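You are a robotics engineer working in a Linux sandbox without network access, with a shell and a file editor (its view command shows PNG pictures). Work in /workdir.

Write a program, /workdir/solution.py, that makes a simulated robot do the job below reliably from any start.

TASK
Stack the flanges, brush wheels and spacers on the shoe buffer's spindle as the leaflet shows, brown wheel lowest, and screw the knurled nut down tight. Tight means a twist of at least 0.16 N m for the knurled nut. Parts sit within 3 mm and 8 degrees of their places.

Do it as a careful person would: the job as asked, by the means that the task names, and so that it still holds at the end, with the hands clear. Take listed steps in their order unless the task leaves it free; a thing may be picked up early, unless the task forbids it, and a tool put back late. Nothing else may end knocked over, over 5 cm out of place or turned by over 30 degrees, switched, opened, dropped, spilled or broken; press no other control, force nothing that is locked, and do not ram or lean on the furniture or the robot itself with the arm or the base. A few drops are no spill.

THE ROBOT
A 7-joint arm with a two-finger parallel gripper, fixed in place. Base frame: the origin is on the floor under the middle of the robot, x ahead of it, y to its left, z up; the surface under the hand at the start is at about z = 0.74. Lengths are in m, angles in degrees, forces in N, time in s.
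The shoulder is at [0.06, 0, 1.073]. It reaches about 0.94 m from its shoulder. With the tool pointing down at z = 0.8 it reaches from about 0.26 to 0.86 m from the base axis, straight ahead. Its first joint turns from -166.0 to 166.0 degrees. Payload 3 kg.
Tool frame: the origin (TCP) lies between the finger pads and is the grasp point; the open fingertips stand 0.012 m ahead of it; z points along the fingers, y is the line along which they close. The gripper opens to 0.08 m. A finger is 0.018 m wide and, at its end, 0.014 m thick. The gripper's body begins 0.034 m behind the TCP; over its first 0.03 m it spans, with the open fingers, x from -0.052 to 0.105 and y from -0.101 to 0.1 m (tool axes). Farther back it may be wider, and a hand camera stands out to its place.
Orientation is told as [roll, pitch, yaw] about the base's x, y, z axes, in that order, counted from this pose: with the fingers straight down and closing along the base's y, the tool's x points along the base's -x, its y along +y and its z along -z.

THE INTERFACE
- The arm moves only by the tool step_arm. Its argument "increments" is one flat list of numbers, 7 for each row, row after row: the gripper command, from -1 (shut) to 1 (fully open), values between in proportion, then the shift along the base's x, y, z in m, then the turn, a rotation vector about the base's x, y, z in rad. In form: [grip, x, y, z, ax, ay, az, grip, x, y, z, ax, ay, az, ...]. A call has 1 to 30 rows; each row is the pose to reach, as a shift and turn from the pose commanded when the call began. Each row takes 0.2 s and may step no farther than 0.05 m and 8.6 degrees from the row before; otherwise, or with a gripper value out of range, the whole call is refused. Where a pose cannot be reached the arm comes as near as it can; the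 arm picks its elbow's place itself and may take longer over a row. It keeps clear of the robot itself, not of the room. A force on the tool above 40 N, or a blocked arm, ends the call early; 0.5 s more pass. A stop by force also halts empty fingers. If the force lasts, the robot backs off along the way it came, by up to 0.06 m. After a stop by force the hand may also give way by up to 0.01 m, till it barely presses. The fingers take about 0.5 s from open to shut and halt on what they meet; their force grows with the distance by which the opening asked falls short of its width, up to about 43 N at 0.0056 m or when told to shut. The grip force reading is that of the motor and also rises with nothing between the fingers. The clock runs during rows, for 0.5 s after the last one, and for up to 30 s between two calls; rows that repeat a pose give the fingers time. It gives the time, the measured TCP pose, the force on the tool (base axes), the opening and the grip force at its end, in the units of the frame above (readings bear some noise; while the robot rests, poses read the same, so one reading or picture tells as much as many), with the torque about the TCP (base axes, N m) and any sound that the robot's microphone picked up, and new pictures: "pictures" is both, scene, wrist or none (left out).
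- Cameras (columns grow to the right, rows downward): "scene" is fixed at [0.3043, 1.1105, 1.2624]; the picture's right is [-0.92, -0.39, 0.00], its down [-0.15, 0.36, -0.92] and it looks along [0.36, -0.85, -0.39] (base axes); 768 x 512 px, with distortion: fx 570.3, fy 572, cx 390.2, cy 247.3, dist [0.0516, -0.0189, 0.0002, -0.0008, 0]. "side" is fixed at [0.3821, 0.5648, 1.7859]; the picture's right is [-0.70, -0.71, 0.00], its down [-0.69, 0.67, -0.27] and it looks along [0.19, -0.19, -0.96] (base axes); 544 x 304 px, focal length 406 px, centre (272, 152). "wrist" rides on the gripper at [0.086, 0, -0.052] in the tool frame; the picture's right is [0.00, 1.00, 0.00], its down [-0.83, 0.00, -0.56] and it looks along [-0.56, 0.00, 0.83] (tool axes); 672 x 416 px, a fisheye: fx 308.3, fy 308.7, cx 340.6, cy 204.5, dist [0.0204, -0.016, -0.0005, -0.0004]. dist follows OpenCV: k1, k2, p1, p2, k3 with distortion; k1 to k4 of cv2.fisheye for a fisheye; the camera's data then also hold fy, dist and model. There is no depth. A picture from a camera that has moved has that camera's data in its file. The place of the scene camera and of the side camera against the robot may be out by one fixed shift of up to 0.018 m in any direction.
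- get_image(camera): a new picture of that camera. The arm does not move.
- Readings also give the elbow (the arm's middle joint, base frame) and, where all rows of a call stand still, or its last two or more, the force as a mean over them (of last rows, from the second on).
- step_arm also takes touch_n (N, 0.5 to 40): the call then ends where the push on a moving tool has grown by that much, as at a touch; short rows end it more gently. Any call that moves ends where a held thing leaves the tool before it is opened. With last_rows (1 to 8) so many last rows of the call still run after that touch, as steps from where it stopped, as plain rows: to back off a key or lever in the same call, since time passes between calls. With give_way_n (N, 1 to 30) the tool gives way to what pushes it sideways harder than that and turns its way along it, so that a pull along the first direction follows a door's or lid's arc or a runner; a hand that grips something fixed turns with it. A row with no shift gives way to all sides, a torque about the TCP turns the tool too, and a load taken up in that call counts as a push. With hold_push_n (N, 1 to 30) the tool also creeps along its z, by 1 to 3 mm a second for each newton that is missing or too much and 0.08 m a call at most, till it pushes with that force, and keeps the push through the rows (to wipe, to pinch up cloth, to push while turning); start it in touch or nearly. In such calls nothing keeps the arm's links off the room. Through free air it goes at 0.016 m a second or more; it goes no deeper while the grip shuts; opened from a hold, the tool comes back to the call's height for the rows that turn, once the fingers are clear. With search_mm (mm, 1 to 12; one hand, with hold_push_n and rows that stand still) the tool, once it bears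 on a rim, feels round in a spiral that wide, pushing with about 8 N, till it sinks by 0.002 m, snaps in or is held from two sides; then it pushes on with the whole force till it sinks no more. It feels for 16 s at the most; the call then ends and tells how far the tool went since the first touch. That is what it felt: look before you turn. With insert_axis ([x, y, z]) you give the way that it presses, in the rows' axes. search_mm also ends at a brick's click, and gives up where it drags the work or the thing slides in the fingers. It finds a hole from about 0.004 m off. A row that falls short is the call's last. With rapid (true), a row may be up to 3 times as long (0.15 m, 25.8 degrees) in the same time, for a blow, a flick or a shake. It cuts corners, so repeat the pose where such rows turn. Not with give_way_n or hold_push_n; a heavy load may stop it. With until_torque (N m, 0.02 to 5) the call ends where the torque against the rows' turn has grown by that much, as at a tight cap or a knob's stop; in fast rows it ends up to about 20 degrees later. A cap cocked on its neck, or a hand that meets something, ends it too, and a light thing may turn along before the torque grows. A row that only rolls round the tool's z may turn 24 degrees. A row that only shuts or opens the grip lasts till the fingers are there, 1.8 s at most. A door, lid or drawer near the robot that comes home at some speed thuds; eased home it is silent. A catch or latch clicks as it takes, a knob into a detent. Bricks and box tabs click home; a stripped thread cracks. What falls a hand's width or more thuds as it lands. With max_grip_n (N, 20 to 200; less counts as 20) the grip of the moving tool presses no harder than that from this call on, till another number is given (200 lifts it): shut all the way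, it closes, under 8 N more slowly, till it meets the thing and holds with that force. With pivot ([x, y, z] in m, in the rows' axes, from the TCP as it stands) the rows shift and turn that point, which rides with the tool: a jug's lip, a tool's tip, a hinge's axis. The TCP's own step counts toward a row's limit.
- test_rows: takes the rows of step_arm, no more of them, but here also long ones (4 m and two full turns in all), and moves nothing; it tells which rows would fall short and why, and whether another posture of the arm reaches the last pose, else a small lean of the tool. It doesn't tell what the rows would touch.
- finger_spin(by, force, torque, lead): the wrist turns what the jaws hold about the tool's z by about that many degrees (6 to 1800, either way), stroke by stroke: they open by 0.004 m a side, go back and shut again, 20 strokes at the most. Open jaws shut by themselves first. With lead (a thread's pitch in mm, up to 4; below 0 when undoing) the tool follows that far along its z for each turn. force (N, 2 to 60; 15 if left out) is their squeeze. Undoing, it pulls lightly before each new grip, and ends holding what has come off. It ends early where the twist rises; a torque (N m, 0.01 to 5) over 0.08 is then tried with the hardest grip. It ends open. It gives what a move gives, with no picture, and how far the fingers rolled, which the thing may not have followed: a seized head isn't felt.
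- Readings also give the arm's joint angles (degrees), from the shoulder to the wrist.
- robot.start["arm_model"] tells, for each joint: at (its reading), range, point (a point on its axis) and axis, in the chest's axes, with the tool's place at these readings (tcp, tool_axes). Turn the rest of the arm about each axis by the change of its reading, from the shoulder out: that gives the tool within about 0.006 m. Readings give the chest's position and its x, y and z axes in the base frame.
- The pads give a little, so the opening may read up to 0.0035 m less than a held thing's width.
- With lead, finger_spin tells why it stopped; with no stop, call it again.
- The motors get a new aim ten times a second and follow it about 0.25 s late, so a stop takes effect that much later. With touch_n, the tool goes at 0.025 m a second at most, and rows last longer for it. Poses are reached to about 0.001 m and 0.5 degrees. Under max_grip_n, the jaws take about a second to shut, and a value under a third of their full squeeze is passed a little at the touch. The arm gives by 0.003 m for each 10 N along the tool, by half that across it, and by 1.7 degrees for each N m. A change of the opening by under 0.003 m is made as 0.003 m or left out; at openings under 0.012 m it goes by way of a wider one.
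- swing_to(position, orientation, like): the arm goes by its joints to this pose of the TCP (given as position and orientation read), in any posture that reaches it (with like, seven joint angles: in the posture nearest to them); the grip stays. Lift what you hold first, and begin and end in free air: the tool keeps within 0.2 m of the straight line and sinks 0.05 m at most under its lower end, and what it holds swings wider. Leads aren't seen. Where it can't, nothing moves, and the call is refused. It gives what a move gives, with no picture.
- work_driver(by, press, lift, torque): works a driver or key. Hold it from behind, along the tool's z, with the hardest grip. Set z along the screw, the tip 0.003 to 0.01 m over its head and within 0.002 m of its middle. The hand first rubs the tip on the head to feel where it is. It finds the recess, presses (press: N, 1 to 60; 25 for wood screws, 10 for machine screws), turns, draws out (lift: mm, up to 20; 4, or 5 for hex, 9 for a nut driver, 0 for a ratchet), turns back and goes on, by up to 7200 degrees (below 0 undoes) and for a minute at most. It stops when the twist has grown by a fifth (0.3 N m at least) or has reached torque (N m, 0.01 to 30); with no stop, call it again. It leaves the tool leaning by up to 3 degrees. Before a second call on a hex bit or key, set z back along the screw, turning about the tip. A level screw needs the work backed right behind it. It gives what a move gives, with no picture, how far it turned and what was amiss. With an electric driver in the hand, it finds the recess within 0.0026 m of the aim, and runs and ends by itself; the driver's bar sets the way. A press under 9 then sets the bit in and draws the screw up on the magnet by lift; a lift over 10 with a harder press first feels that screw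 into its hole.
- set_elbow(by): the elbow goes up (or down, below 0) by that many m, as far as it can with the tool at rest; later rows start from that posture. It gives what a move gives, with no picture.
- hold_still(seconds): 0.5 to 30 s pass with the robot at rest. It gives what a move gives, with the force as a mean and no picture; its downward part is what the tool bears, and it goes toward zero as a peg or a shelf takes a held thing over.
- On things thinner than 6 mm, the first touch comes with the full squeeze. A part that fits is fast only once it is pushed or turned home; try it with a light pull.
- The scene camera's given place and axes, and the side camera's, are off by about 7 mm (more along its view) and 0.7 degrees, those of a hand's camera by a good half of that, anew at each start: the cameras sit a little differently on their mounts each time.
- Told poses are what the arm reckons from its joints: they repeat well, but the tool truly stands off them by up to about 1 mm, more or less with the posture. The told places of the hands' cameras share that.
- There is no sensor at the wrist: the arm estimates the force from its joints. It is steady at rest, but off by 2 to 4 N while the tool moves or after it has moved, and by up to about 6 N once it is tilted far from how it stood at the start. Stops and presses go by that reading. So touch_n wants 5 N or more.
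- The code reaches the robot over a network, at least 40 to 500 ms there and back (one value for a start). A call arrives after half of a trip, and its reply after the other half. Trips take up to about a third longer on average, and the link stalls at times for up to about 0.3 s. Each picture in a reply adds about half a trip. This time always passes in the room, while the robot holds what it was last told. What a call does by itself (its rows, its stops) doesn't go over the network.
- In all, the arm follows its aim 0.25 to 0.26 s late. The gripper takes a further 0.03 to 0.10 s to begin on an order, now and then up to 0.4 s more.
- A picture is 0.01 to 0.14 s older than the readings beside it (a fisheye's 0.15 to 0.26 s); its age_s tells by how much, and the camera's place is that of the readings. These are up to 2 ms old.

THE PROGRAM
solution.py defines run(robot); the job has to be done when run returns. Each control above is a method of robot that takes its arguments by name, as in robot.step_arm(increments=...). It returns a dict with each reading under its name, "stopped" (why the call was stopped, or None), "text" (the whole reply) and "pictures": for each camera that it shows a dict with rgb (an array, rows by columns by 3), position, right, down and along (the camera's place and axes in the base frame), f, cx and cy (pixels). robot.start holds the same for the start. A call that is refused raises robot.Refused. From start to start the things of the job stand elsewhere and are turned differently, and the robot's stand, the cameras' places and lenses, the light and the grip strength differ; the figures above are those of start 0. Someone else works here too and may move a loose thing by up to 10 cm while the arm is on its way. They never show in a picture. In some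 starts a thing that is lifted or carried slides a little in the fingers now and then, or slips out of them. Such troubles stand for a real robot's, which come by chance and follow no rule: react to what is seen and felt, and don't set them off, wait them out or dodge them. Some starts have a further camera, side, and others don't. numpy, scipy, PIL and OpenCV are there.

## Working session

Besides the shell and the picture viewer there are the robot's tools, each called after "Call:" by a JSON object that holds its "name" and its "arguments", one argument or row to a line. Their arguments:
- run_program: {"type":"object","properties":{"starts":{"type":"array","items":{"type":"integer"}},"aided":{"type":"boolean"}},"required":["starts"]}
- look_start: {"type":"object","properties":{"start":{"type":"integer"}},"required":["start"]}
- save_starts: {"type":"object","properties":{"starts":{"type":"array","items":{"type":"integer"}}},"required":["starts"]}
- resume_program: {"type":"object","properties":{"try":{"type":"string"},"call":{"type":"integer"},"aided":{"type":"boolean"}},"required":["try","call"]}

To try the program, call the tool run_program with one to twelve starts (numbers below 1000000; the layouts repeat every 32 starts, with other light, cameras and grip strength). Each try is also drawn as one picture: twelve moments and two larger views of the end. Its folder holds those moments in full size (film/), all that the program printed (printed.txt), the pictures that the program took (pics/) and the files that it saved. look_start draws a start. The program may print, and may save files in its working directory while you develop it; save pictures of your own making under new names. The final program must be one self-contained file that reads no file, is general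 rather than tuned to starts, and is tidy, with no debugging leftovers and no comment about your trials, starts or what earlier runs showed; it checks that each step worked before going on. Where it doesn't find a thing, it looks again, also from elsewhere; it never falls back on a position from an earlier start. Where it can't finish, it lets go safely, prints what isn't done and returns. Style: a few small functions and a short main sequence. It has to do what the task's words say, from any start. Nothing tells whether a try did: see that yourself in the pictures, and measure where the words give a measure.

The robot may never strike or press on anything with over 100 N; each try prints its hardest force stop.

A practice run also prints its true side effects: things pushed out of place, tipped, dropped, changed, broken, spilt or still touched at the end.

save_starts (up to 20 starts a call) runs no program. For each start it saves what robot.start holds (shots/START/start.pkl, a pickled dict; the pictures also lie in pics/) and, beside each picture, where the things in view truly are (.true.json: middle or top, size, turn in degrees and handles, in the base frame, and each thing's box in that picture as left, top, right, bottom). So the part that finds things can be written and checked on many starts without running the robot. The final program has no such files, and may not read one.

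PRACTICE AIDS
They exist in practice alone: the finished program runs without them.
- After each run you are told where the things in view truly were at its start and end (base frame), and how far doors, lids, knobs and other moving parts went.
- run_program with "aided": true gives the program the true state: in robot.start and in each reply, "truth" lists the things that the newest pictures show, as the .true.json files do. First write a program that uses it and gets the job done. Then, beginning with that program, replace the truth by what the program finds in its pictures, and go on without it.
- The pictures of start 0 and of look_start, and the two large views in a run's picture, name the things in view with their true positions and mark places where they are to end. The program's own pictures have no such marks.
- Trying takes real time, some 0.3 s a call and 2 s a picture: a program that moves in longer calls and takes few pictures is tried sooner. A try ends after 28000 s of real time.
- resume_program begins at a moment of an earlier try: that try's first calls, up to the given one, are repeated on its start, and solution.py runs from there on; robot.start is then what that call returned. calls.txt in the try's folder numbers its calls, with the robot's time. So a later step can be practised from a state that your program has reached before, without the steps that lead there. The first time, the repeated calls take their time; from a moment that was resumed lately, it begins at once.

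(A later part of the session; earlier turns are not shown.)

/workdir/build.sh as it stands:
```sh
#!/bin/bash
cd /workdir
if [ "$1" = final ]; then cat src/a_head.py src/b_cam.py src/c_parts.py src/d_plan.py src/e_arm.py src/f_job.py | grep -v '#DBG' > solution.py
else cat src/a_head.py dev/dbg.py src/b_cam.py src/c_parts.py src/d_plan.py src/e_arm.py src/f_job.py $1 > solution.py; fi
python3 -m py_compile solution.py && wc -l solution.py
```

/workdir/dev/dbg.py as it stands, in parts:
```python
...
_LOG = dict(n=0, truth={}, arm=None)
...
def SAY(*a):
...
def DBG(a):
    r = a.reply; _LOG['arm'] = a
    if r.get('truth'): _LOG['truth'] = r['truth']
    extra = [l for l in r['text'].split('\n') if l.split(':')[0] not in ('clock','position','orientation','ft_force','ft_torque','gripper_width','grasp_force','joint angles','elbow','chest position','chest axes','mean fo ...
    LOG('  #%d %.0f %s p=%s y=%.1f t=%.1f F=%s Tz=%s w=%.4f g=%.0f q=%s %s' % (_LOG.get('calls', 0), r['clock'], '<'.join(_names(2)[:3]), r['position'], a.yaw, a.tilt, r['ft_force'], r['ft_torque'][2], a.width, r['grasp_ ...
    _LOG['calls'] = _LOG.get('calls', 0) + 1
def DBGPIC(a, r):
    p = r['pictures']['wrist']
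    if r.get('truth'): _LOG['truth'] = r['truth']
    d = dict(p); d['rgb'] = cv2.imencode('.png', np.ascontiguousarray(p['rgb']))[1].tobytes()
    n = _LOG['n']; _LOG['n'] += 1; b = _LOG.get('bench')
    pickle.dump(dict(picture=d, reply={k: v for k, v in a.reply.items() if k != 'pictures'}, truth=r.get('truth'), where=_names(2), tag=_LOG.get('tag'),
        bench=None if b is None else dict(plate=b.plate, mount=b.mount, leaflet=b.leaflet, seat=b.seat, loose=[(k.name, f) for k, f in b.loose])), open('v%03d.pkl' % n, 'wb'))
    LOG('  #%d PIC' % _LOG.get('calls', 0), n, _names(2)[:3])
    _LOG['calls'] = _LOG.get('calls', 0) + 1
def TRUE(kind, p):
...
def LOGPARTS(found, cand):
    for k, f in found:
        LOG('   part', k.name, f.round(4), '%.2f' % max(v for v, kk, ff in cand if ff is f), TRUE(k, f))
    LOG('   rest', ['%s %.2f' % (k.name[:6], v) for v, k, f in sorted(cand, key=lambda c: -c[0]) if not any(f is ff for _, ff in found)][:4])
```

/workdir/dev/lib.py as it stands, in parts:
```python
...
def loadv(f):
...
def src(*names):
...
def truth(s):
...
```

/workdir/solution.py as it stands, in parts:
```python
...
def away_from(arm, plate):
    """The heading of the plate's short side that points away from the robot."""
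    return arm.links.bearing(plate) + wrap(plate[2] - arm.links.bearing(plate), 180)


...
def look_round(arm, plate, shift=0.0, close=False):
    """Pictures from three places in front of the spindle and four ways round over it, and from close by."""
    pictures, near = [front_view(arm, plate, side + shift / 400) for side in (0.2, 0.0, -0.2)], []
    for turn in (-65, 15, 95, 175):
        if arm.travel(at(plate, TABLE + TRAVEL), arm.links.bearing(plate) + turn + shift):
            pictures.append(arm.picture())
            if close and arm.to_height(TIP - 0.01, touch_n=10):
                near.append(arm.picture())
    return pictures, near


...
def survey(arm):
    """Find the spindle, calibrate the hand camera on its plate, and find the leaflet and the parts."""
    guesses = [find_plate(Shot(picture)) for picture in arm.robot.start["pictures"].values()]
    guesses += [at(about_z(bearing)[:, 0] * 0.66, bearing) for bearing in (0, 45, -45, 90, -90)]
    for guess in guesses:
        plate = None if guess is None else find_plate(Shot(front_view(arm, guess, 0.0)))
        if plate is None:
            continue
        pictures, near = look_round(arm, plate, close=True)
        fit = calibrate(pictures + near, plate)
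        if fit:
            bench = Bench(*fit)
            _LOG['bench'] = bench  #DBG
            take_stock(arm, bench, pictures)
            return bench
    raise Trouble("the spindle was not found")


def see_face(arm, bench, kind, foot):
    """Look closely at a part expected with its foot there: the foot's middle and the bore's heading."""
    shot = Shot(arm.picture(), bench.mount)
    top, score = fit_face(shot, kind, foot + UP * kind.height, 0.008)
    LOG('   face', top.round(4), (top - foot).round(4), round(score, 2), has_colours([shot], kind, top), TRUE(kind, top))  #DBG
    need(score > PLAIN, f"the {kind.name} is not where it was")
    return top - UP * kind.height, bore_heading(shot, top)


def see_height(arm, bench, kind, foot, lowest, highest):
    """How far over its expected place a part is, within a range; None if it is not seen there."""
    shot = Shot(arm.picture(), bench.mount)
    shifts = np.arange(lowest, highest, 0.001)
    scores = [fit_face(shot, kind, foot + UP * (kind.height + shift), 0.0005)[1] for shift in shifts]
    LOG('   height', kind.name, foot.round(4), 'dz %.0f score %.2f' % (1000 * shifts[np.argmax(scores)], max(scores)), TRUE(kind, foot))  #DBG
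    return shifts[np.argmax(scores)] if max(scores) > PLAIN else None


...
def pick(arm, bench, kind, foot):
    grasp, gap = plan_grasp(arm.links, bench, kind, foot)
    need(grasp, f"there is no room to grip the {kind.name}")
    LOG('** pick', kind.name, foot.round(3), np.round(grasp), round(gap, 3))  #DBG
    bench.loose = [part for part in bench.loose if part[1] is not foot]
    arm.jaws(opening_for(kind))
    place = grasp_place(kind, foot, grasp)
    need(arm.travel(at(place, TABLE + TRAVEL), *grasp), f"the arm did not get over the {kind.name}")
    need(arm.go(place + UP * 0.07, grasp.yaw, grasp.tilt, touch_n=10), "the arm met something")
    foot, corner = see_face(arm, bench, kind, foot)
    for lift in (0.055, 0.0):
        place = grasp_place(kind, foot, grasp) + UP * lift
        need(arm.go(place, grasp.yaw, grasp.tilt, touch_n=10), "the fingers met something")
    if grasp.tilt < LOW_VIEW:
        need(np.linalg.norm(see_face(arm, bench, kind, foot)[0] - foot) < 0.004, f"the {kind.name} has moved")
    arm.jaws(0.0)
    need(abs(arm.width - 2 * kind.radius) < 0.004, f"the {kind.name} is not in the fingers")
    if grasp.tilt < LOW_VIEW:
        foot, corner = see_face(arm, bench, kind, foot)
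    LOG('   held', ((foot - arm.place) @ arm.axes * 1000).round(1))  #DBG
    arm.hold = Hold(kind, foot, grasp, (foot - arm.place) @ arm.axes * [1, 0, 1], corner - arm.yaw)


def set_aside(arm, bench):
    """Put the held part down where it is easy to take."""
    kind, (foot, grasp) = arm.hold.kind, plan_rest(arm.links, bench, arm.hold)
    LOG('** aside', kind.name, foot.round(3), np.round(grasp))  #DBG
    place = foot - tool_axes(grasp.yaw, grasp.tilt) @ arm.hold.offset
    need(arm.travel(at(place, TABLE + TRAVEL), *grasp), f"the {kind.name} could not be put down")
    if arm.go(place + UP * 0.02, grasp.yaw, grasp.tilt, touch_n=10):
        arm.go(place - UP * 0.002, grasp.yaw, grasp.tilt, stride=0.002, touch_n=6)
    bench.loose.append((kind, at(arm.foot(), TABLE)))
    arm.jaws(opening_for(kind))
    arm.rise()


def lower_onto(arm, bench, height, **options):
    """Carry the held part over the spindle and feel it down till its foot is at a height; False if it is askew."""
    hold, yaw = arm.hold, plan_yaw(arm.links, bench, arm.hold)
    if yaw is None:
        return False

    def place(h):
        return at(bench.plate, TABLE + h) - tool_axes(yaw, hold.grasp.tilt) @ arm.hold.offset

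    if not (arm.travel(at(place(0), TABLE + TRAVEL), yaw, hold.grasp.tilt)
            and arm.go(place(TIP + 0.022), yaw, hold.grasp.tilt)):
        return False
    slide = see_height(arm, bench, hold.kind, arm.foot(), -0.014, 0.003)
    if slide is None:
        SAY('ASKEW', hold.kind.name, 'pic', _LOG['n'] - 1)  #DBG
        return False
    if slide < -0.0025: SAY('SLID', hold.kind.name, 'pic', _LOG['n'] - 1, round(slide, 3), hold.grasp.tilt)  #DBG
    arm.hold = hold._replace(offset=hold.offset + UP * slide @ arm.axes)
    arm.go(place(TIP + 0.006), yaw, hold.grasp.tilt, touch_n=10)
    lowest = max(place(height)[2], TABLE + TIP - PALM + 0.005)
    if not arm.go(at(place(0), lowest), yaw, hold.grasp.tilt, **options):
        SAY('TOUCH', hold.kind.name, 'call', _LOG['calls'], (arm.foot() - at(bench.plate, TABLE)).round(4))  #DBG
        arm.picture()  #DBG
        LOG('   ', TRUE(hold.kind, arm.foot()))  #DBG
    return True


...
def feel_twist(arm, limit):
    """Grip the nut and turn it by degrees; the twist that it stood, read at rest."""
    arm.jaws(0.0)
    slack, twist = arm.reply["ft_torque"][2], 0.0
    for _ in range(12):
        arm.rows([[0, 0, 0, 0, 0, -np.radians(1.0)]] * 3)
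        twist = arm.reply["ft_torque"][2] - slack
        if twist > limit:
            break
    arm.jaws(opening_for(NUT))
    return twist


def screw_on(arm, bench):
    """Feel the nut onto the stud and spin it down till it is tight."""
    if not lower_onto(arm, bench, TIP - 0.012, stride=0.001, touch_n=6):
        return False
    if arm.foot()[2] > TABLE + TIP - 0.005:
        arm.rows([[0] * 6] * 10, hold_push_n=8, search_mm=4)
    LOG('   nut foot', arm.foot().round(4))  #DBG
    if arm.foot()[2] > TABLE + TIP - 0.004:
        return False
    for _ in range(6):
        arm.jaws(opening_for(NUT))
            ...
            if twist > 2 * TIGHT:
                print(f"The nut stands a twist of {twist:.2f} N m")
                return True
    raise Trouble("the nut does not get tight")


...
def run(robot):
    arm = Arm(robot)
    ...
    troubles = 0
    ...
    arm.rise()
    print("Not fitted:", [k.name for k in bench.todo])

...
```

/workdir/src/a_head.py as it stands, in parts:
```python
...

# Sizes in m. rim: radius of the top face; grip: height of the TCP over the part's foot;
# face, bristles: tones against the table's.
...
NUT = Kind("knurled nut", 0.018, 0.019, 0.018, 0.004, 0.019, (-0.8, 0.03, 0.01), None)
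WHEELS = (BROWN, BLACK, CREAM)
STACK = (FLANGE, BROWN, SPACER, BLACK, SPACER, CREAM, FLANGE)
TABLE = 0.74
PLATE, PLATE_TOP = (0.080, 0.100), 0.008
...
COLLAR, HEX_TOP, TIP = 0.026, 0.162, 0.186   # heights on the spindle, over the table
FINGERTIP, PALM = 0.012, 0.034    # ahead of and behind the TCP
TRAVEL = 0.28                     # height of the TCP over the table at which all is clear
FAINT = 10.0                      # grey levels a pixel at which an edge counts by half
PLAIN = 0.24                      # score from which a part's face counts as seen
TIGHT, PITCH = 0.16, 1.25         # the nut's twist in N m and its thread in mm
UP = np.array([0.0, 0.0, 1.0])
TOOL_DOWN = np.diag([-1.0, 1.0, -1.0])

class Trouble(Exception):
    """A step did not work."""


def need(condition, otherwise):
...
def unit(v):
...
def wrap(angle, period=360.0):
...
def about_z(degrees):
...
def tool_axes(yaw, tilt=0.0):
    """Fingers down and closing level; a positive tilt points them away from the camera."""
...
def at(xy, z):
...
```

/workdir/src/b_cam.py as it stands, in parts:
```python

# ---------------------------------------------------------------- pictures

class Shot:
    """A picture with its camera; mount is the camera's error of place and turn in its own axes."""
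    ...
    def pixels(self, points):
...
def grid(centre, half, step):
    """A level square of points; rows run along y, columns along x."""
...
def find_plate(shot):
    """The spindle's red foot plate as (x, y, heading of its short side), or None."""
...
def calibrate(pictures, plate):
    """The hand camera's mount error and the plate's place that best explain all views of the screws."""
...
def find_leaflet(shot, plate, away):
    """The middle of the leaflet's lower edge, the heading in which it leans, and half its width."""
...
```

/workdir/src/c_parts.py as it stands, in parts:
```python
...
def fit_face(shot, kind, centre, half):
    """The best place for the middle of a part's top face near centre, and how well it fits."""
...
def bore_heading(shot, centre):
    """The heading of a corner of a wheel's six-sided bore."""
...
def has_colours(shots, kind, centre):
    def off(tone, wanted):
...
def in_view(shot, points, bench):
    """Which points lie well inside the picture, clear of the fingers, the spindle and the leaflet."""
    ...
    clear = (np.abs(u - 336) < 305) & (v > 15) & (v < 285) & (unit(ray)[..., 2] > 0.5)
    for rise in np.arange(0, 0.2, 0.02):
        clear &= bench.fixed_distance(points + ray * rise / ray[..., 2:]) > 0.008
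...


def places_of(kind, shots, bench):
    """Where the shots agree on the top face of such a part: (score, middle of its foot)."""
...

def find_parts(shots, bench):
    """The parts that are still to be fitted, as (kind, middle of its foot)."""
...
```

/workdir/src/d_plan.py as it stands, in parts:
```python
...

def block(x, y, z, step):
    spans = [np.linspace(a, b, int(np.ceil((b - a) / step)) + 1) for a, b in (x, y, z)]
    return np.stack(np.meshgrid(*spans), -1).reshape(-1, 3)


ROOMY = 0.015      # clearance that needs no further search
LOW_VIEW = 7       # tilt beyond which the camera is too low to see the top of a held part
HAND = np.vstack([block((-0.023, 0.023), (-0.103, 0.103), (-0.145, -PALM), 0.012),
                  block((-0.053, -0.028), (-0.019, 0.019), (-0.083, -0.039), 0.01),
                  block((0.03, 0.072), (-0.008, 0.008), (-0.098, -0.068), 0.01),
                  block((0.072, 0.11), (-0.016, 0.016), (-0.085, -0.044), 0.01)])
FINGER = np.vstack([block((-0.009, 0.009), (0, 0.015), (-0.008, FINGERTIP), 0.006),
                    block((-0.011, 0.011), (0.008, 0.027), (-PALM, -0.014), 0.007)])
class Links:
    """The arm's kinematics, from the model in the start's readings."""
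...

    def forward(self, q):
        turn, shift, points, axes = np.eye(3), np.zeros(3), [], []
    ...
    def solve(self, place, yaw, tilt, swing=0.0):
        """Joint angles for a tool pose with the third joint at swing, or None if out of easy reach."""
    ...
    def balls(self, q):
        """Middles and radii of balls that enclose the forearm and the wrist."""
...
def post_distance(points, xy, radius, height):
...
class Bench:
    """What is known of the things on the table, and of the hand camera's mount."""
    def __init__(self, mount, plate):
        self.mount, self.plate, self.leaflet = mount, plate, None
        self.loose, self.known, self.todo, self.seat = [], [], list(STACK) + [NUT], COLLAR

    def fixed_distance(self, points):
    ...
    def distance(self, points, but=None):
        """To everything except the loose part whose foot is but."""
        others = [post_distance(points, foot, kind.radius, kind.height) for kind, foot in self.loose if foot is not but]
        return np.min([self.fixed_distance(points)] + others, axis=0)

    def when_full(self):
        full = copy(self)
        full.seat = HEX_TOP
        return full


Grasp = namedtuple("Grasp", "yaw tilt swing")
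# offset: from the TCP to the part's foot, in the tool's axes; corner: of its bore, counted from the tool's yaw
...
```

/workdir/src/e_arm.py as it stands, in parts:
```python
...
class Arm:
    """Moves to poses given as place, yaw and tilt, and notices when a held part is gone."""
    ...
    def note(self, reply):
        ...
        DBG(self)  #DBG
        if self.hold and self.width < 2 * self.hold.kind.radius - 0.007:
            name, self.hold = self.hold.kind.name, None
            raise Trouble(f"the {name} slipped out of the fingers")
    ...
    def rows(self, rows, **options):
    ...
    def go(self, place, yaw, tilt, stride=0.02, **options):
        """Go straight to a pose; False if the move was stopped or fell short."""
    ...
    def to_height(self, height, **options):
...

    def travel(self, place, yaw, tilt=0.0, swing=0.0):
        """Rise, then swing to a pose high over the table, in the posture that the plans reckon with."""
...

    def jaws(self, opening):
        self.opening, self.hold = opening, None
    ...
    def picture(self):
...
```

View /workdir/o.png

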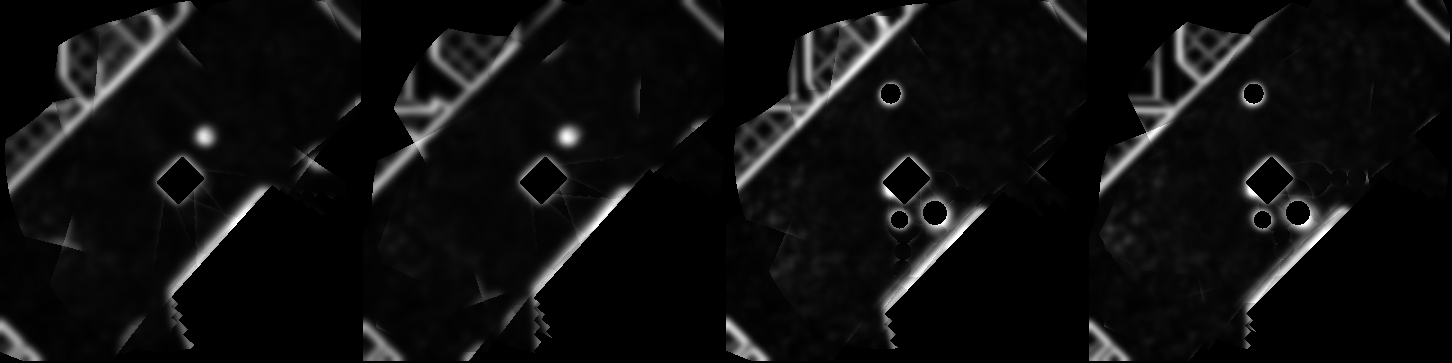

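```bash
cd /workdir && cp -r src src_v2 && python3 - <<'E'
import re
def sub(p, a, b):
    s=open(p).read(); assert s.count(a)==1, (p,a,s.count(a)); open(p,'w').write(s.replace(a,b))
s=open('src/a_head.py').read()
i,j=s.index('# Sizes in m.'),s.index('WHEELS = ')
s=s[:i]+'''
class Kind:
    """A sort of part. drums: its cylinders as (radius, from, to), the widest last; tips: the height
    of the fingertips over its foot when they grip it; face, bristles: tones against the table's."""

    def __init__(self, name, drums, bore, tips, face, bristles=None):
        self.name, self.drums, self.bore, self.tips = name, drums, bore, tips
        self.face, self.bristles = face, bristles
        self.rim, _, self.height = max(drums, key=lambda drum: drum[2])
        self.radius, low, high = drums[-1]
        self.waist, self.thickness = (low + high) / 2, high - low

    def half_height(self, axis):
        return self.radius * np.hypot(axis[0], axis[1]) + self.thickness / 2 * abs(axis[2])


WHEEL = [(0.0168, 0, 0.036), (0.028, 0.002, 0.034)], 0.0076, 0.019, (0.0, 0.2, 0.29)
FLANGE = Kind("brass flange", [(0.022, 0, 0.008)], 0.0083, 0.0018, (0.0, 0.22, 0.62))
SPACER = Kind("spacer", [(0.014, 0, 0.01)], 0.0083, 0.0022, (0.3, 0.0, 0.0))
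BROWN = Kind("brown brush wheel", *WHEEL, (-0.7, 0.34, 0.37))
BLACK = Kind("black brush wheel", *WHEEL, (-1.15, 0.04, 0.02))
CREAM = Kind("cream wool wheel", *WHEEL, (-0.05, 0.07, 0.11))
NUT = Kind("knurled nut", [(0.0105, 0, 0.006), (0.018, 0.006, 0.019)], 0.004, 0.007, (-0.8, 0.03, 0.01))
'''+s[j:]
s=s.replace('''

class Trouble(''','''

class Part(namedtuple("Part", "kind foot axis", defaults=[None])):
    """A loose part; it has an axis unless it stands upright on the table."""

    @property
    def stands(self):
        return self.axis is None

    @property
    def up(self):
        return UP if self.stands else self.axis

    @property
    def middle(self):
        return self.foot + self.up * self.kind.waist


class Trouble(''')
s+='''

def block(x, y, z, step):
    spans = [np.linspace(a, b, int(np.ceil((b - a) / step)) + 1) for a, b in (x, y, z)]
    return np.stack(np.meshgrid(*spans), -1).reshape(-1, 3)
'''
open('src/a_head.py','w').write(s)

sub('src/c_parts.py','np.arange(0, 0.2, 0.02)','np.arange(0.012, 0.2, 0.02)')
s=open('src/c_parts.py').read()
s=s[:s.index('def find_parts')]+'''def find_standing(shots, bench):
    """The parts that are still to be fitted and seem to stand on the table, as (score, part)."""
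    wanted, found = list(bench.todo), []
    candidates = [(score, kind, foot) for kind in dict.fromkeys(wanted) for score, foot in places_of(kind, shots, bench)]
    for score, kind, foot in sorted(candidates, key=lambda c: -c[0]):
        if kind in wanted and all(np.linalg.norm(foot - p.foot) > kind.rim + p.kind.rim - 0.004 for _, p in found):
            wanted.remove(kind)
            found.append((score, Part(kind, foot)))
    LOGPARTS(found, candidates)  #DBG
    return found


# ---------------------------------------------------------------- parts that have fallen

def edge_field(shot, blur):
    """For each pixel: the edge's strength (up to 1), pointing along twice its normal's angle."""
    rgb = cv2.GaussianBlur(shot.rgb, (0, 0), blur) @ (4 * np.eye(3, dtype=np.float32) - 1)
    dx, dy = (cv2.Sobel(rgb, -1, i, 1 - i) / 8 for i in (1, 0))
    strength = (dx * dx + dy * dy).sum(-1, keepdims=True) + (FAINT / max(1, blur)) ** 2
    return np.stack([(dx * dx - dy * dy).sum(-1), 2 * (dx * dy).sum(-1)], -1) / strength


def sample(field, uv):
    return cv2.remap(field, uv.astype(np.float32), None, cv2.INTER_LINEAR) @ [1, 1j]


def busy_spots(shots, bench, kind):
    """The places at which edges run every way and no known part lies."""
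    step = 0.003
    points, total, count = grid(at(bench.plate, TABLE + 0.012), 0.54, step), 0, 1
    for shot in shots:
        edges = sample(edge_field(shot, 1.2), shot.pixels(points))
        means = cv2.GaussianBlur(np.dstack([abs(edges), edges.real, edges.imag]), (0, 0), 0.6 * kind.radius / step)
        seen = in_view(shot, points, bench)
        total, count = total + seen * (means[..., 0] - np.hypot(means[..., 1], means[..., 2])), count + seen
    busy = total / count * (bench.distance(points + UP * 0.002) > 0.004)
    return points.reshape(-1, 3)[np.argsort(-busy.ravel())[:1500]]


def outline(kind):
    """A part's edges about its middle, z along its axis and y toward the viewer: points, their
    steps along the edge, and which of them show from each whole degree off the axis."""
    a = np.radians(np.arange(10, 360, 20))
    spoke, along = np.c_[np.cos(a), np.sin(a), 0 * a], np.c_[-np.sin(a), np.cos(a), 0 * a] * np.radians(20)
    circles = [(r, z) for r, *ends in kind.drums + [(kind.bore, 0, kind.height)] for z in ends]
    sides = np.array([[s * r, 0, z] for r, low, high in kind.drums for s in (-1, 1)
                      for z in np.arange(low + 0.002, high - 0.001, 0.003)])
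    points = np.vstack([r * spoke + UP * z for r, z in circles] + [sides])
    steps = np.vstack([r * along for r, _ in circles] + [0 * sides + UP * 0.003])
    a = np.radians(np.arange(181))
    rays = points[:, None] + np.c_[0 * a, np.sin(a), np.cos(a)][:, None, None] * np.arange(-1, 60)[:, None] / 1000
    out, z = np.hypot(rays[..., 0], rays[..., 1]), rays[..., 2]
    hidden = sum((out < r - 0.0002) & (z > low + 0.0001) & (z < high - 0.0001) for r, low, high in kind.drums)
    return points - UP * kind.waist, steps, ~hidden[..., 2:].any(-1)


def pose_scores(sights, shape, middles, axes):
    """How fully (up to 1) the outline shows at each pose; edges that all run one way count for little."""
    (points, steps, shows), total, count = shape, 0, 0.4
    for shot, field, seen in sights:
        view, origin = unit(shot.place - middles), shot.pixels(middles)
        side = unit(np.cross(view, axes))
        flat = np.stack([shot.pixels(middles + v / 1000) - origin for v in (side, np.cross(axes, side), axes)], 1) * 1000
        way = steps @ flat @ [1, 1j]
        weight = abs(way) * shows[np.degrees(np.arccos((view * axes).sum(-1))).round().astype(int)]
        heading = np.exp(2j * np.angle(way))
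        hits = -(sample(field, origin[:, None] + points @ flat) / heading).real * weight
        total = total + seen * (hits.sum(-1) - ISO * abs((hits * heading).sum(-1))) / weight.sum(-1)
        count = count + seen
    return total / count
ISO = 0.5

def fit_pose(shots, bench, kind, spots):
    """The pose in which a part at one of these spots best explains the shots: (score, part)."""
    shape, rough, fine, dice = outline(kind), [], [], np.random.default_rng(0)
    sights = [(shot, edge_field(shot, 1.5), in_view(shot, spots, bench)) for shot in shots]
    rests = [(lean, 0, rise) for lean in (0, 180) for rise in (0, 0.006, 0.012, 0.019, 0.036)]
    rests += product((15, 30, 45, 65, 90, 135, 160), range(0, 360, 20), (0,))
    for lean, heading, rise in (rest for rest in rests if kind == NUT or rest[0] <= 90):
        axis = Rotation.from_euler("yz", [lean, heading], degrees=True).apply(UP)
        middles = spots * [1, 1, 0] + UP * (TABLE + rise + kind.half_height(axis))
        scores = pose_scores(sights, shape, middles, axis)
        rough.append((scores.max(), middles[scores.argmax()], axis))
    for _, middle, axis in sorted(rough, key=lambda r: -r[0])[:8]:
        sights = [(shot, edge_field(shot, 0.8), in_view(shot, middle, bench)) for shot in shots]
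        for spread in np.geomspace(0.002, 0.0002, 12):
            middles = middle + dice.normal(0, spread, (300, 3))
            axes = unit(axis + dice.normal(0, 70 * spread, (300, 3)))
            scores = pose_scores(sights, shape, middles, axes)
            middle, axis = middles[scores.argmax()], axes[scores.argmax()]
        axis = axis if kind == NUT else axis * np.sign(axis[2])
        fine.append((scores.max(), Part(kind, middle - axis * kind.waist, axis)))
    score, part = max(fine, key=lambda f: f[0])
    LOG('   fit', kind.name, len(shots), '%.2f' % score, part.middle.round(4), np.degrees([np.arccos(part.axis[2]), np.arctan2(part.axis[1], part.axis[0])]).round(), TRUE(kind, part.middle))  #DBG
    if part.axis[2] > 0.985 and part.foot[2] < TABLE + 0.003:
        part = Part(kind, at(part.middle, TABLE))
    return score, part
'''
open('src/c_parts.py','w').write(s)

s=open('src/d_plan.py').read()
s=s[:s.index('def block')]+s[s.index('ROOMY = '):s.index('Grasp = namedtuple')]
s=s.replace('''        """To everything except the loose part whose foot is but."""
        others = [post_distance(points, foot, kind.radius, kind.height) for kind, foot in self.loose if foot is not but]
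''','''        """To everything but one loose part."""
        others = [post_distance(points, p.middle, p.kind.radius, p.middle[2] + p.kind.half_height(p.up) + 0.001 - TABLE)
                  for p in self.loose if p is not but]
''')
s=s.replace('''    def when_full(self):
        full = copy(self)
        full.seat = HEX_TOP
        return full
''','''    def when_full(self, loose):
        full = copy(self)
        full.seat, full.loose = HEX_TOP, loose
        return full

    def missing(self, kind):
        return self.todo.count(kind) - sum(part.kind == kind for part in self.loose)
''')
s=s.replace('''        self.loose, self.known, self.todo, self.seat = [], [], list(STACK) + [NUT], COLLAR
''','''        self.todo, self.seat = list(STACK) + [NUT], COLLAR
        self.loose, self.table_spots, self.looks = [], [], 0
''')
s=s.replace('''    def forward(self''','''    def within_reach(self, place):
        out = place[:2] - self.points[0, :2]
        return at(self.points[0, :2] + unit(out) * np.clip(np.linalg.norm(out), 0.4, 0.72), place[2])

    def forward(self''')
s=s.replace("LOW_VIEW = 7 ","TILTS = range(-48, 25, 6)\nLOW_VIEW = 7 ")
s+='''# shift: of the part along the closing line, from the hand's middle; floor: what the fingertips keep over
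Grasp = namedtuple("Grasp", "yaw tilt swing shift floor", defaults=[0, 0, 0, 0])
# offset: from the TCP to the part's foot, in the tool's axes; corner: of its bore, counted from the tool's yaw
Hold = namedtuple("Hold", "part grasp offset corner")


def opening_for(kind, shift=0.0):
    return min(0.08, 2 * (kind.radius + abs(shift) + 0.007))


def grasp_place(part, grasp):
    """The TCP's place for gripping a part."""
    tips = TABLE + part.kind.tips if part.stands else max(TABLE + grasp.floor + 0.002, part.middle[2] - 0.006)
    lean = np.radians(abs(grasp.tilt))
    pad = np.array([np.clip(grasp.tilt / 5000, -0.004, 0.004), grasp.shift, 0.008])
    return at(part.middle - tool_axes(grasp.yaw, grasp.tilt) @ pad, tips + FINGERTIP * np.cos(lean) + 0.009 * np.sin(lean))


def righting(part, grasp):
    """The tilt that brings a gripped part nearest to upright, and the lean that it then keeps."""
    ahead, _, up = part.up @ about_z(grasp.yaw)
    wanted = grasp.tilt + np.degrees(np.arctan2(ahead, up))
    tilt = float(np.clip(wanted, TILTS[0], TILTS[-1]))
    return tilt, abs(wanted - tilt)


def clearance(links, bench, lowest, grasp, opening, but=None, least=0.0):
    """The smallest gap round the robot on its way down to a place; the hand and fingers may come closer."""
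    axes, finger, gap = tool_axes(grasp.yaw, grasp.tilt), FINGER + [0, opening / 2, 0], 1.0
    for share in (0, 1, 0.1, 0.2, 0.35, 0.5, 0.75):
        place = at(lowest, lowest[2] + share * (TABLE + TRAVEL - lowest[2]))
        hand, fingers = HAND @ axes.T + place, np.vstack([finger, finger * [1, -1, 1]]) @ axes.T + place
        gap = min(gap, 3 * bench.distance(fingers, but).min(), 2 * (hand[:, 2].min() - TABLE))
        gap = min(gap, 1.5 * bench.distance(hand, but).min()) if gap > least else gap
        q = links.solve(place, *grasp[:3]) if gap > least else None
        if q is None:
            return 0.0
        middles, radii = links.balls(q)
        gap = min(gap, (bench.distance(middles, but) - radii).min())
    return gap


def grasp_gap(links, bench, part, grasp, least=0.0):
    return clearance(links, bench, grasp_place(part, grasp), grasp, opening_for(part.kind, grasp.shift), part, least)


def plan_grasp(links, bench, part):
    """The plainest grasp with room to spare, else the roomiest; and its clearance."""
    def effort(grasp):
        return (abs(grasp.yaw - bearing - 30) / 40 + abs(grasp.tilt) + 45 * (grasp.tilt > LOW_VIEW) + abs(grasp.swing) / 2
                + 70 * (grasp.shift != 0) + 20 * (grasp.floor != 0) + 100 * askew[grasp.yaw]
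                + (0 if part.stands else 5 * righting(part, grasp)[1]))

    bearing, slack, best = links.bearing(part.middle), 0.035 - part.kind.radius, (None, 0.002)
    askew = {yaw: abs(part.up @ about_z(yaw)[:, 1]) for yaw in bearing + np.arange(-150, 231, 10)}
    options = product([yaw for yaw in askew if askew[yaw] < 0.25], TILTS, (0, -30, 30, -60, 60),
                      (0, -slack, slack), (0,) if part.stands else (0, PLATE_TOP))
    for grasp in sorted((Grasp(*option) for option in options), key=effort):
        best = max(best, (grasp, grasp_gap(links, bench, part, grasp, best[1])), key=lambda b: b[1])
        if best[1] > ROOMY:
            break
    return best


def plan_rest(links, bench, hold):
    """Where and how to stand a held part so that it is easy to take: between places known to be table."""
    kind, tilt, full = hold.part.kind, righting(hold.part, hold.grasp)[0], bench.when_full(bench.loose)
    best = (0.0, Part(kind, at(hold.part.middle, TABLE)), hold.grasp._replace(shift=0))
    for (a, b), share, turn in product(combinations(bench.table_spots, 2), (0, 0.33, 0.67, 1), (30, 100, 170, -40)):
        part = Part(kind, a + share * (b - a))
        grasp = Grasp(links.bearing(part.foot) + turn, tilt)
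        gap = min(0.04, full.distance(part.foot + UP * 0.008) - kind.radius - 0.015)
        for way, margin in ((grasp, 0.015), (grasp._replace(tilt=0), 0)):
            if gap > best[0]:
                room = grasp_gap(links, full, part, way, max(0.005, best[0] - margin))
                gap = min(gap, room + margin if room > 0.005 else 0)
        best = max(best, (gap, part, grasp), key=lambda b: b[0])
    return best[1:]


def plan_yaw(links, bench, hold):
    """A yaw at which the held part can go down the spindle, a wheel's bore in line with the shaft."""
    turn, bearing = hold.grasp.yaw - links.bearing(hold.part.foot), links.bearing(bench.plate)
    for yaw in bearing + np.array(sorted(range(-90, 181, 10), key=lambda t: abs(t - turn))):
        if hold.part.kind in WHEELS:
            yaw += wrap(bench.plate[2] - hold.corner - yaw, 60)
        place = at(bench.plate, 0) - tool_axes(yaw, hold.grasp.tilt) @ hold.offset
        postures = [links.solve(at(place, TABLE + h), yaw, hold.grasp.tilt) for h in (TRAVEL, TIP - PALM)]
        if all(q is not None and q[3] > np.radians(45) for q in postures):
            return yaw
    return None
'''
open('src/d_plan.py','w').write(s)

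sub('src/e_arm.py','''self.hold.kind.radius - 0.007:
            name, self.hold = self.hold.kind.name, None''','''self.hold.part.kind.radius - 0.007:
            name, self.hold = self.hold.part.kind.name, None''')
s=open('src/e_arm.py').read()
i,j=s.index('    def travel'),s.index('    def jaws')
s=s[:i]+'''    def swing(self, place, yaw, tilt=0.0, swing=0.0):
        """Go by the joints, in the posture that the plans reckon with."""
        q = self.links.solve(place, yaw, tilt, swing)
        turn = Rotation.from_matrix(tool_axes(yaw, tilt) @ TOOL_DOWN).as_euler("xyz", degrees=True)
        if q is None:
            return False
        LOG('   want', np.round(place, 4), round(yaw), tilt, np.degrees(q).round())  #DBG
        try:
            reply = self.robot.swing_to(position=place.tolist(), orientation=turn.tolist(), like=np.degrees(q).tolist())
        except self.robot.Refused:
            SAY('REFUSED swing')  #DBG
            return False
        return self.note(reply)

    def travel(self, place, yaw, tilt=0.0, swing=0.0):
        """Rise, then swing to a pose high over the table; if need be, by way of a roomier one."""
        self.rise()
        if self.place[2] < TABLE + TRAVEL - 0.04 or self.links.solve(place, yaw, tilt, swing) is None:
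            return False
        bearing = self.links.bearing(self.place + place)
        via = at(self.links.points[0] + 0.55 * about_z(bearing)[:, 0], TABLE + TRAVEL + 0.05)
        return self.swing(place, yaw, tilt, swing) or self.swing(via, bearing + 40) and self.swing(place, yaw, tilt, swing)

'''+s[j:]
open('src/e_arm.py','w').write(s)
sub('dev/dbg.py','''    for k, f in found:
        LOG('   part', k.name, f.round(4), '%.2f' % max(v for v, kk, ff in cand if ff is f), TRUE(k, f))''','''    for v, (k, f, _) in found:
        LOG('   part', k.name, f.round(4), '%.2f' % v, TRUE(k, f))''')
sub('dev/dbg.py','if not any(f is ff for _, ff in found)','if not any(f is p.foot for _, p in found)')
sub('dev/dbg.py','loose=[(k.name, f) for k, f in b.loose]','loose=[(k.name, f, a) for k, f, a in b.loose], todo=[k.name for k in b.todo]')
E
cat > src/f_job.py <<'E'

# ---------------------------------------------------------------- looking

def away_from(arm, plate):
    """The heading of the plate's short side that points away from the robot."""
    return arm.links.bearing(plate) + wrap(plate[2] - arm.links.bearing(plate), 180)


def front_view(arm, plate, side):
    away = away_from(arm, plate)
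    arm.travel(arm.links.within_reach(at(plate, TABLE + 0.33) + about_z(away) @ [-0.15, side, 0]), away)
    return arm.picture()


def look_round(arm, plate, shift=0.0, close=False):
    """Pictures from three places in front of the spindle and four ways round over it, and from close by."""
    pictures, near = [front_view(arm, plate, side + shift / 400) for side in (0.2, 0.0, -0.2)], []
    for turn in SIDES:
        if arm.travel(at(plate, TABLE + TRAVEL), arm.links.bearing(plate) + turn + shift):
            pictures.append(arm.picture())
            if close and arm.to_height(TIP - 0.01, touch_n=10):
                near.append(arm.picture())
    return pictures, near


def survey(arm):
    """Find the spindle, calibrate the hand camera on its plate, and find the leaflet and the parts."""
    guesses = [find_plate(Shot(picture)) for picture in arm.robot.start["pictures"].values()]
    guesses += [at(about_z(bearing)[:, 0] * 0.66, bearing) for bearing in (0, 45, -45, 90, -90)]
    for guess in guesses:
        plate = None if guess is None else find_plate(Shot(front_view(arm, guess, 0.0)))
        if plate is None:
            continue
        pictures, near = look_round(arm, plate, close=True)
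        fit = calibrate(pictures + near, plate)
        if fit:
            bench = Bench(*fit)
            _LOG['bench'] = bench  #DBG
            shots = [Shot(picture, bench.mount) for picture in pictures]
            bench.leaflet = find_leaflet(shots[1], bench.plate, away_from(arm, bench.plate))
            LOG('leaflet', bench.leaflet)  #DBG
            bench.loose = [part for _, part in find_standing(shots, bench)]
            bench.table_spots = [part.foot for part in bench.loose]
            return bench
    raise Trouble("the spindle was not found")


def examine(arm, bench, kind, spot):
    """Look at a spot from four sides, from as low as there is room; note the part if it lies there."""
    shots = []
    for turn in SIDES:
        place, grasp = arm.links.within_reach(at(spot, TABLE + TRAVEL)), Grasp(arm.links.bearing(spot) + turn)
        heights = [h for h in (0.1, 0.15, 0.22) if clearance(arm.links, bench, at(place, TABLE + h), grasp, 0.08) > ROOMY]
        if heights and arm.travel(place, grasp.yaw):
            arm.to_height(heights[0], touch_n=10)
            shots.append(Shot(arm.picture(), bench.mount))
    if len(shots) > 1:
        score, part = fit_pose(shots, bench, kind, grid(at(spot, TABLE + 0.012), 0.014, 0.0015).reshape(-1, 3))
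        if score > PLAIN:
            bench.loose.append(part)


def look_again(arm, bench):
    """See where the parts are now; a lost one may have fallen over, or found its seat by itself."""
    bench.looks += 1
    pictures, _ = look_round(arm, bench.plate, shift=(0, -25, 20)[bench.looks % 3])
    shots, before = [Shot(picture, bench.mount) for picture in pictures], bench.loose
    bench.loose, doubtful = [], []
    for score, part in find_standing(shots, bench):
        stayed = any(old.stands and old.kind == part.kind and np.linalg.norm(old.foot - part.foot) < 0.005 for old in before)
        (bench.loose if stayed or score > 0.7 else doubtful).append(part)
    for part in doubtful:
        examine(arm, bench, part.kind, part.foot)
    if bench.missing(bench.todo[0]) and arm.travel(at(bench.plate, TABLE + TRAVEL), arm.links.bearing(bench.plate) + 30):
        settle(arm, bench)
    for kind in dict.fromkeys(bench.todo):
        if bench.missing(kind):
            examine(arm, bench, kind, fit_pose(shots, bench, kind, busy_spots(shots, bench, kind))[1].middle)
    SAY('  now', [(p.kind.name[:6], p.middle.round(3).tolist(), np.degrees(np.arccos(p.axis[2])).round()) for p in bench.loose if not p.stands], [(t['name'][:6], t['centre'], t['tilt']) for t in _LOG['truth'] if t['name'] != 'leaflet' and t['tilt'] not in (0, 1)], 'missing', [k.name[:6] for k in set(bench.todo) if bench.missing(k)])  #DBG


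def see_face(arm, bench, kind, foot):
    """Look closely at a part expected to stand there: the part and its bore's heading."""
    shot = Shot(arm.picture(), bench.mount)
    top, score = fit_face(shot, kind, foot + UP * kind.height, 0.008)
    LOG('   face', top.round(4), (top - foot).round(4), round(score, 2), has_colours([shot], kind, top), TRUE(kind, top))  #DBG
    need(score > PLAIN, f"the {kind.name} is not where it was")
    return Part(kind, top - UP * kind.height), bore_heading(shot, top)


def see_height(arm, bench, kind, foot, lowest, highest, least):
    """How far over its expected place a part is, within a range; None if it is not seen there."""
    shot = Shot(arm.picture(), bench.mount)
    shifts = np.arange(lowest, highest, 0.001)
    scores = [fit_face(shot, kind, foot + UP * (kind.height + shift), 0.0005)[1] for shift in shifts]
    LOG('   height', kind.name, foot.round(4), 'dz %.0f score %.2f' % (1000 * shifts[np.argmax(scores)], max(scores)), TRUE(kind, foot))  #DBG
    return shifts[np.argmax(scores)] if max(scores) > least else None


def over_seat(arm, bench):
    """How far over its seat the next part sits on the spindle; None if it is not seen there."""
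    arm.to_height(TIP + 0.035)
    if abs(arm.tilt) > LOW_VIEW:
        arm.go(at(bench.plate, arm.place[2]), arm.yaw, 0)
    return see_height(arm, bench, bench.todo[0], at(bench.plate, TABLE + bench.seat), -0.012, 0.018, 1.5 * PLAIN)


# ---------------------------------------------------------------- handling

def pick(arm, bench, part):
    kind, corner, (grasp, gap) = part.kind, 0.0, plan_grasp(arm.links, bench, part)
    need(grasp, f"there is no room to grip the {kind.name}")
    LOG('** pick', kind.name, part.foot.round(3), np.round(grasp, 3), round(gap, 3))  #DBG
    bench.loose = [other for other in bench.loose if other is not part]
    watch = part.stands and grasp.tilt < LOW_VIEW
    arm.jaws(opening_for(kind, grasp.shift))
    need(arm.travel(at(grasp_place(part, grasp), TABLE + TRAVEL), *grasp[:3]), f"the arm did not get over the {kind.name}")
    for lift in (0.07, 0.055, 0.0):
        place = grasp_place(part, grasp) + UP * lift
        arm.go(place, grasp.yaw, grasp.tilt, touch_n=10)
        need(np.linalg.norm(arm.place - place) < 0.004, "the hand met something")
        if lift == 0.07 and part.stands:
            part, corner = see_face(arm, bench, kind, part.foot)
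    if watch:
        need(np.linalg.norm(see_face(arm, bench, kind, part.foot)[0].foot - part.foot) < 0.004, f"the {kind.name} has moved")
    arm.jaws(0.0)
    need(abs(arm.width - 2 * kind.radius) < 0.004, f"the {kind.name} is not in the fingers")
    part = part._replace(foot=part.foot - arm.axes[:, 1] * grasp.shift)
    if watch:
        part, corner = see_face(arm, bench, kind, part.foot)
    LOG('   held', ((part.foot - arm.place) @ arm.axes * 1000).round(1))  #DBG
    arm.hold = Hold(part, grasp, (part.foot - arm.place) @ arm.axes * [1, 0, 1], corner - arm.yaw)


def set_aside(arm, bench):
    """Stand the held part where it is easy to take."""
    part, grasp = plan_rest(arm.links, bench, arm.hold)
    LOG('** aside', part.kind.name, part.foot.round(3), np.round(grasp))  #DBG
    place = grasp_place(part, grasp)
    need(arm.travel(at(place, TABLE + TRAVEL), *grasp[:3]), f"the {part.kind.name} could not be put down")
    if arm.go(place + UP * 0.03, grasp.yaw, grasp.tilt, touch_n=10):
        arm.go(place - UP * 0.01, grasp.yaw, grasp.tilt, stride=0.002, touch_n=7)
    arm.jaws(opening_for(part.kind))
    arm.rise()


def lower_onto(arm, bench, height, **options):
    """Carry the held part over the spindle and feel it down till its foot is at a height; False if it is askew."""
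    hold, yaw, tilt = arm.hold, plan_yaw(arm.links, bench, arm.hold), arm.hold.grasp.tilt
    if yaw is None:
        return False

    def place(h):
        return at(bench.plate, TABLE + h) - tool_axes(yaw, tilt) @ arm.hold.offset

    if not (arm.travel(at(place(0), TABLE + TRAVEL), yaw, tilt) and arm.go(place(TIP + 0.022), yaw, tilt)):
        return False
    slide = see_height(arm, bench, hold.part.kind, arm.foot(), -0.014, 0.003, PLAIN)
    if slide is None:
        SAY('ASKEW', hold.part.kind.name, 'pic', _LOG['n'] - 1)  #DBG
        return False
    if slide < -0.0025: SAY('SLID', hold.part.kind.name, 'pic', _LOG['n'] - 1, round(slide, 3), tilt)  #DBG
    arm.hold = hold._replace(offset=hold.offset + UP * slide @ arm.axes)
    arm.go(place(TIP + 0.006), yaw, tilt, touch_n=10)
    arm.go(at(place(0), max(place(height)[2], TABLE + TIP - PALM + 0.005)), yaw, tilt, **options)
    if arm.reply['stopped'] and hold.part.kind != NUT: SAY('TOUCH', hold.part.kind.name, 'call', _LOG['calls'], (arm.foot() - at(bench.plate, TABLE)).round(4))  #DBG
    return True


def thread_on(arm, bench):
    """Take the held part as far down the spindle as the palm allows; whether it is on the shaft."""
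    return (arm.hold.grasp.tilt < LOW_VIEW and lower_onto(arm, bench, bench.seat + 0.001, stride=0.003, touch_n=10)
            and arm.foot()[2] < TABLE + HEX_TOP + 0.006)


def start_nut(arm, bench):
    """Feel the held nut onto the stud; whether it sits on the thread."""
    if arm.hold.grasp.tilt or not lower_onto(arm, bench, TIP - 0.012, stride=0.001, touch_n=6):
        return False
    if arm.foot()[2] > TABLE + TIP - 0.005:
        arm.rows([[0] * 6] * 10, hold_push_n=8, search_mm=4)
    LOG('   nut foot', arm.foot().round(4))  #DBG
    return arm.foot()[2] < TABLE + TIP - 0.004


def feel_twist(arm, limit):
    """Grip the nut and turn it by degrees; the twist that it stood, read at rest."""
    arm.jaws(0.0)
    slack, twist = arm.reply["ft_torque"][2], 0.0
    for _ in range(12):
        arm.rows([[0, 0, 0, 0, 0, -np.radians(1.0)]] * 3)
        twist = arm.reply["ft_torque"][2] - slack
        if twist > limit:
            break
    arm.jaws(opening_for(NUT))
    return twist


def tighten(arm, bench):
    """Spin the nut down till it stands twice the twist asked for."""
    for _ in range(6):
        arm.jaws(opening_for(NUT))
        arm.go(at(bench.plate, TABLE + bench.seat + NUT.tips + FINGERTIP + 0.002), arm.yaw, 0, touch_n=10)
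        if not arm.note(arm.robot.finger_spin(by=1800, lead=PITCH, torque=2 * TIGHT)):
            twist = feel_twist(arm, 2 * TIGHT)
            if twist > 2 * TIGHT:
                print(f"The nut stands a twist of {twist:.2f} N m")
                return
    raise Trouble("the nut does not get tight")


def settle(arm, bench):
    """If the next part is on the spindle, see it home and tick it off."""
    gap = over_seat(arm, bench)
    if gap is not None and bench.todo[0] == NUT:
        tighten(arm, bench)
        gap = over_seat(arm, bench)
    if gap is None or abs(gap) > 0.0045:
        return False
    bench.seat += bench.todo.pop(0).height
    return True


# ---------------------------------------------------------------- the job

def next_part(arm, bench):
    """One that has fallen over or that the growing stack would shut in, else the leaflet's next."""
    parts = sorted(bench.loose, key=lambda part: np.linalg.norm(part.foot[:2] - bench.plate[:2]))
    for part in parts if bench.looks < 6 else []:
        awkward = not part.stands or plan_grasp(arm.links, bench.when_full([]), part)[1] < 0.8 * ROOMY
        if awkward and plan_grasp(arm.links, bench, part)[0]:
            return part
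    parts = [part for part in parts if part.kind == bench.todo[0]]
    need(parts, f"the {bench.todo[0].name} is not to be seen")
    return max(parts, key=lambda part: plan_grasp(arm.links, bench, part)[0] is not None)


def work_once(arm, bench):
    """Take a part; it ends on its seat, or on the table where it is easier to grip."""
    part = next_part(arm, bench)
    pick(arm, bench, part)
    put_on = start_nut if part.kind == NUT else thread_on
    if part.kind == bench.todo[0] and part.stands and put_on(arm, bench):
        arm.jaws(0.08)
        need(settle(arm, bench), f"the {part.kind.name} is not on its seat")
    else:
        set_aside(arm, bench)
        look_again(arm, bench)


def let_go(arm, bench):
    """Put down what the hand holds and take it clear."""
    if arm.hold:
        set_aside(arm, bench)
    arm.jaws(0.08 if arm.place[2] > TABLE + 0.1 else max(arm.opening, min(0.08, arm.width + 0.014)))
    arm.rise()
    arm.jaws(0.08)


def assemble(arm, bench):
    unsure = False
    while bench.todo and bench.looks < 16:
        try:
            if unsure:
                let_go(arm, bench)
                look_again(arm, bench)
            else:
                work_once(arm, bench)
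            unsure = False
        except Trouble as trouble:
            print("Looking again:", trouble)
            LOG('**', trouble, 'call', _LOG['calls'], 'pic', _LOG['n'], 'at', arm.place.round(3))  #DBG
            bench.looks += unsure
            unsure = True


def run(robot):
    arm = Arm(robot)
    bench = survey(arm)
    assemble(arm, bench)
    let_go(arm, bench)
    print("Not fitted:", [k.name for k in bench.todo])
E
sed -i 's/^UP = np.array/SIDES = (-65, 15, 95, 175)        # yaws, counted from a thing'"'"'s bearing, to see it all round\nUP = np.array/' src/a_head.py
cat > dev/x_drop.py <<'E'

_dice = None; _left = [3]
_lower = lower_onto
def lower_onto(arm, bench, height, **options):
    kind = arm.hold.part.kind
    if _left[0] and _dice.random() < (0.9 if kind == NUT else 0.3):
        _left[0] -= 1
        mode = _dice.choice(['tilt', 'plate']) if kind != NUT else _dice.choice(['tilt', 'tilt', 'tilt', 'plate'])
        if mode == 'tilt':
            part, grasp = plan_rest(arm.links, bench, arm.hold)
            tilt = _dice.uniform(45, 80) * _dice.choice([-1, 1])
            place = at(part.foot, TABLE + TRAVEL)
            for turn in (180, 100, 30, 140, 0, -30):
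                if arm.travel(place, arm.links.bearing(place) + turn, tilt): break
            arm.to_height(_dice.uniform(0.14, 0.2))
        else:
            place = at(bench.plate, TABLE + TRAVEL) + about_z(_dice.uniform(0, 360))[:, 0] * (kind.radius + _dice.uniform(0.03, 0.045))
            arm.travel(place, arm.links.bearing(place) + 30, arm.hold.grasp.tilt)
        arm.jaws(0.08)
        arm.rows([[0] * 6] * 8)
        raise Trouble('TESTDROP %s %s' % (kind.name, mode))
    return _lower(arm, bench, height, **options)
_run = run
def run(robot):
    global _dice
    _dice = np.random.default_rng(int(np.asarray(robot.start['pictures']['wrist']['rgb'], float).sum()) % 100000)
    _run(robot)
E
./build.sh dev/x_drop.py
cat > dev/t21.py <<'E'
import sys,time; sys.path.insert(0,'/workdir/dev')
from lib import *
exec(src('a_head.py','b_cam.py','c_parts.py','d_plan.py'))
LOG=print; TRUE=lambda *a:''; LOGPARTS=lambda *a:0
K={k.name:k for k in STACK+(NUT,)}
for run,n,kind in (('010_start7',75,NUT),('010_start7',83,NUT),('010_start8',65,SPACER),('010_start8',72,SPACER)):
    vs=[loadv('/workdir/runs/%s/v%03d.pkl'%(run,i)) for i in range(n,n+7)]
    b=vs[-1]['bench']; bench=Bench(b['mount'],b['plate']); bench.leaflet=b['leaflet']; bench.seat=b['seat']
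    shots=[Shot(v['picture'],bench.mount) for v in vs]
    tr={tuple(t['centre']):t for v in vs for t in v['truth']}.values()
    bench.loose=[Part(K[t['name']],at(t['centre'],TABLE)) for t in tr if t['name'] in K and t['tilt']==0 and t['centre'][2]<0.76]
    for t in tr:
        if t['name']==kind.name and t['tilt']: print(t['centre'],t['tilt'],t['yaw'])
    t0=time.time()
    s,part=fit_pose(shots,bench,kind,busy_spots(shots,bench,kind))
    print(time.time()-t0); t0=time.time()
    links=Links(pickle.load(open('/workdir/shots/%s/start.pkl'%run[-1],'rb')))
    bench.table_spots=[at(t['centre'],TABLE) for t in truth(int(run[-1]))]
    g,gap=plan_grasp(links,bench,part); print(np.round(g,3) if g else g,gap,time.time()-t0, g and righting(part,g))
    if g: print(plan_rest(links,bench,Hold(part,g,0,0)))
E
python3 dev/t21.py
```

```text
1047 solution.py
[0.65, 0.336, 0.757] 90 58.0
   fit knurled nut 7 0.41 [0.6551 0.3331 0.7534] [ 52. 154.] 
14.522302865982056
[-20.775   6.      0.      0.      0.   ] 0.054070415182794034 0.05344820022583008 (-45.525354051846115, np.float64(0.0))
(Part(kind=<__main__.Kind object at 0x7fac6ca08b90>, foot=array([0.4207 , 0.57039, 0.74   ]), axis=None), Grasp(yaw=np.float64(157.68725150344255), tilt=-45.525354051846115, swing=0, shift=0, floor=0))
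[0.65, 0.336, 0.757] 90 58.0
   fit knurled nut 7 0.48 [0.6504 0.3353 0.7591] [ 79. 151.] 
14.286287784576416
[-30.416  24.      0.      0.      0.   ] 0.022322099512205623 0.044104814529418945 (-48.0, np.float64(6.588760134952594))
(Part(kind=<__main__.Kind object at 0x7fac6ca08b90>, foot=array([0.4513 , 0.46261, 0.74   ]), axis=None), Grasp(yaw=np.float64(149.76758472449592), tilt=-48.0, swing=0, shift=0, floor=0))
[0.461, 0.498, 0.75] 26 172.0
   fit spacer 7 0.53 [0.4558 0.2041 0.7458] [35. 58.] 
8.243645906448364
[7.7305e+01 1.2000e+01 0.0000e+00 2.1000e-02 8.0000e-03] 0.008926957097599596 1.6288132667541504 (24.0, np.float64(21.812228115513513))
(Part(kind=<__main__.Kind object at 0x7fac6ca21e50>, foot=array([0.552, 0.299, 0.74 ]), axis=None), Grasp(yaw=np.float64(131.30504258092154), tilt=24.0, swing=0, shift=0, floor=0))
[0.461, 0.498, 0.75] 26 172.0
   fit spacer 7 0.63 [0.4597 0.4972 0.7501] [ 21. 144.] 
8.559316873550415
[ 1.31214e+02 -4.80000e+01  0.00000e+00 -2.10000e-02  8.00000e-03] 0.01404549079474379 2.6952245235443115 (-27.297614780518686, np.float64(0.0))
(Part(kind=<__main__.Kind object at 0x7fac6ca21e50>, foot=array([0.552, 0.299, 0.74 ]), axis=None), Grasp(yaw=np.float64(131.30504258092154), tilt=-27.297614780518686, swing=0, shift=0, floor=0))
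```

```bash
cd /workdir && python3 - <<'E'
def sub(p, a, b):
    s=open(p).read(); assert s.count(a)==1, (p,a,s.count(a)); open(p,'w').write(s.replace(a,b))
sub('src/c_parts.py','''    busy = total / count * (bench.distance(points + UP * 0.002) > 0.004)
''','''    busy = total / count
    for part in bench.loose:
        busy[np.linalg.norm(points[..., :2] - part.middle[:2], axis=-1) < part.kind.radius + 0.004] = 0
''')
sub('src/c_parts.py','(0, 0.006, 0.012, 0.019, 0.036)','(0, 0.007, 0.014)')
E
./build.sh dev/x_drop.py
```

```text
1049 solution.py
```

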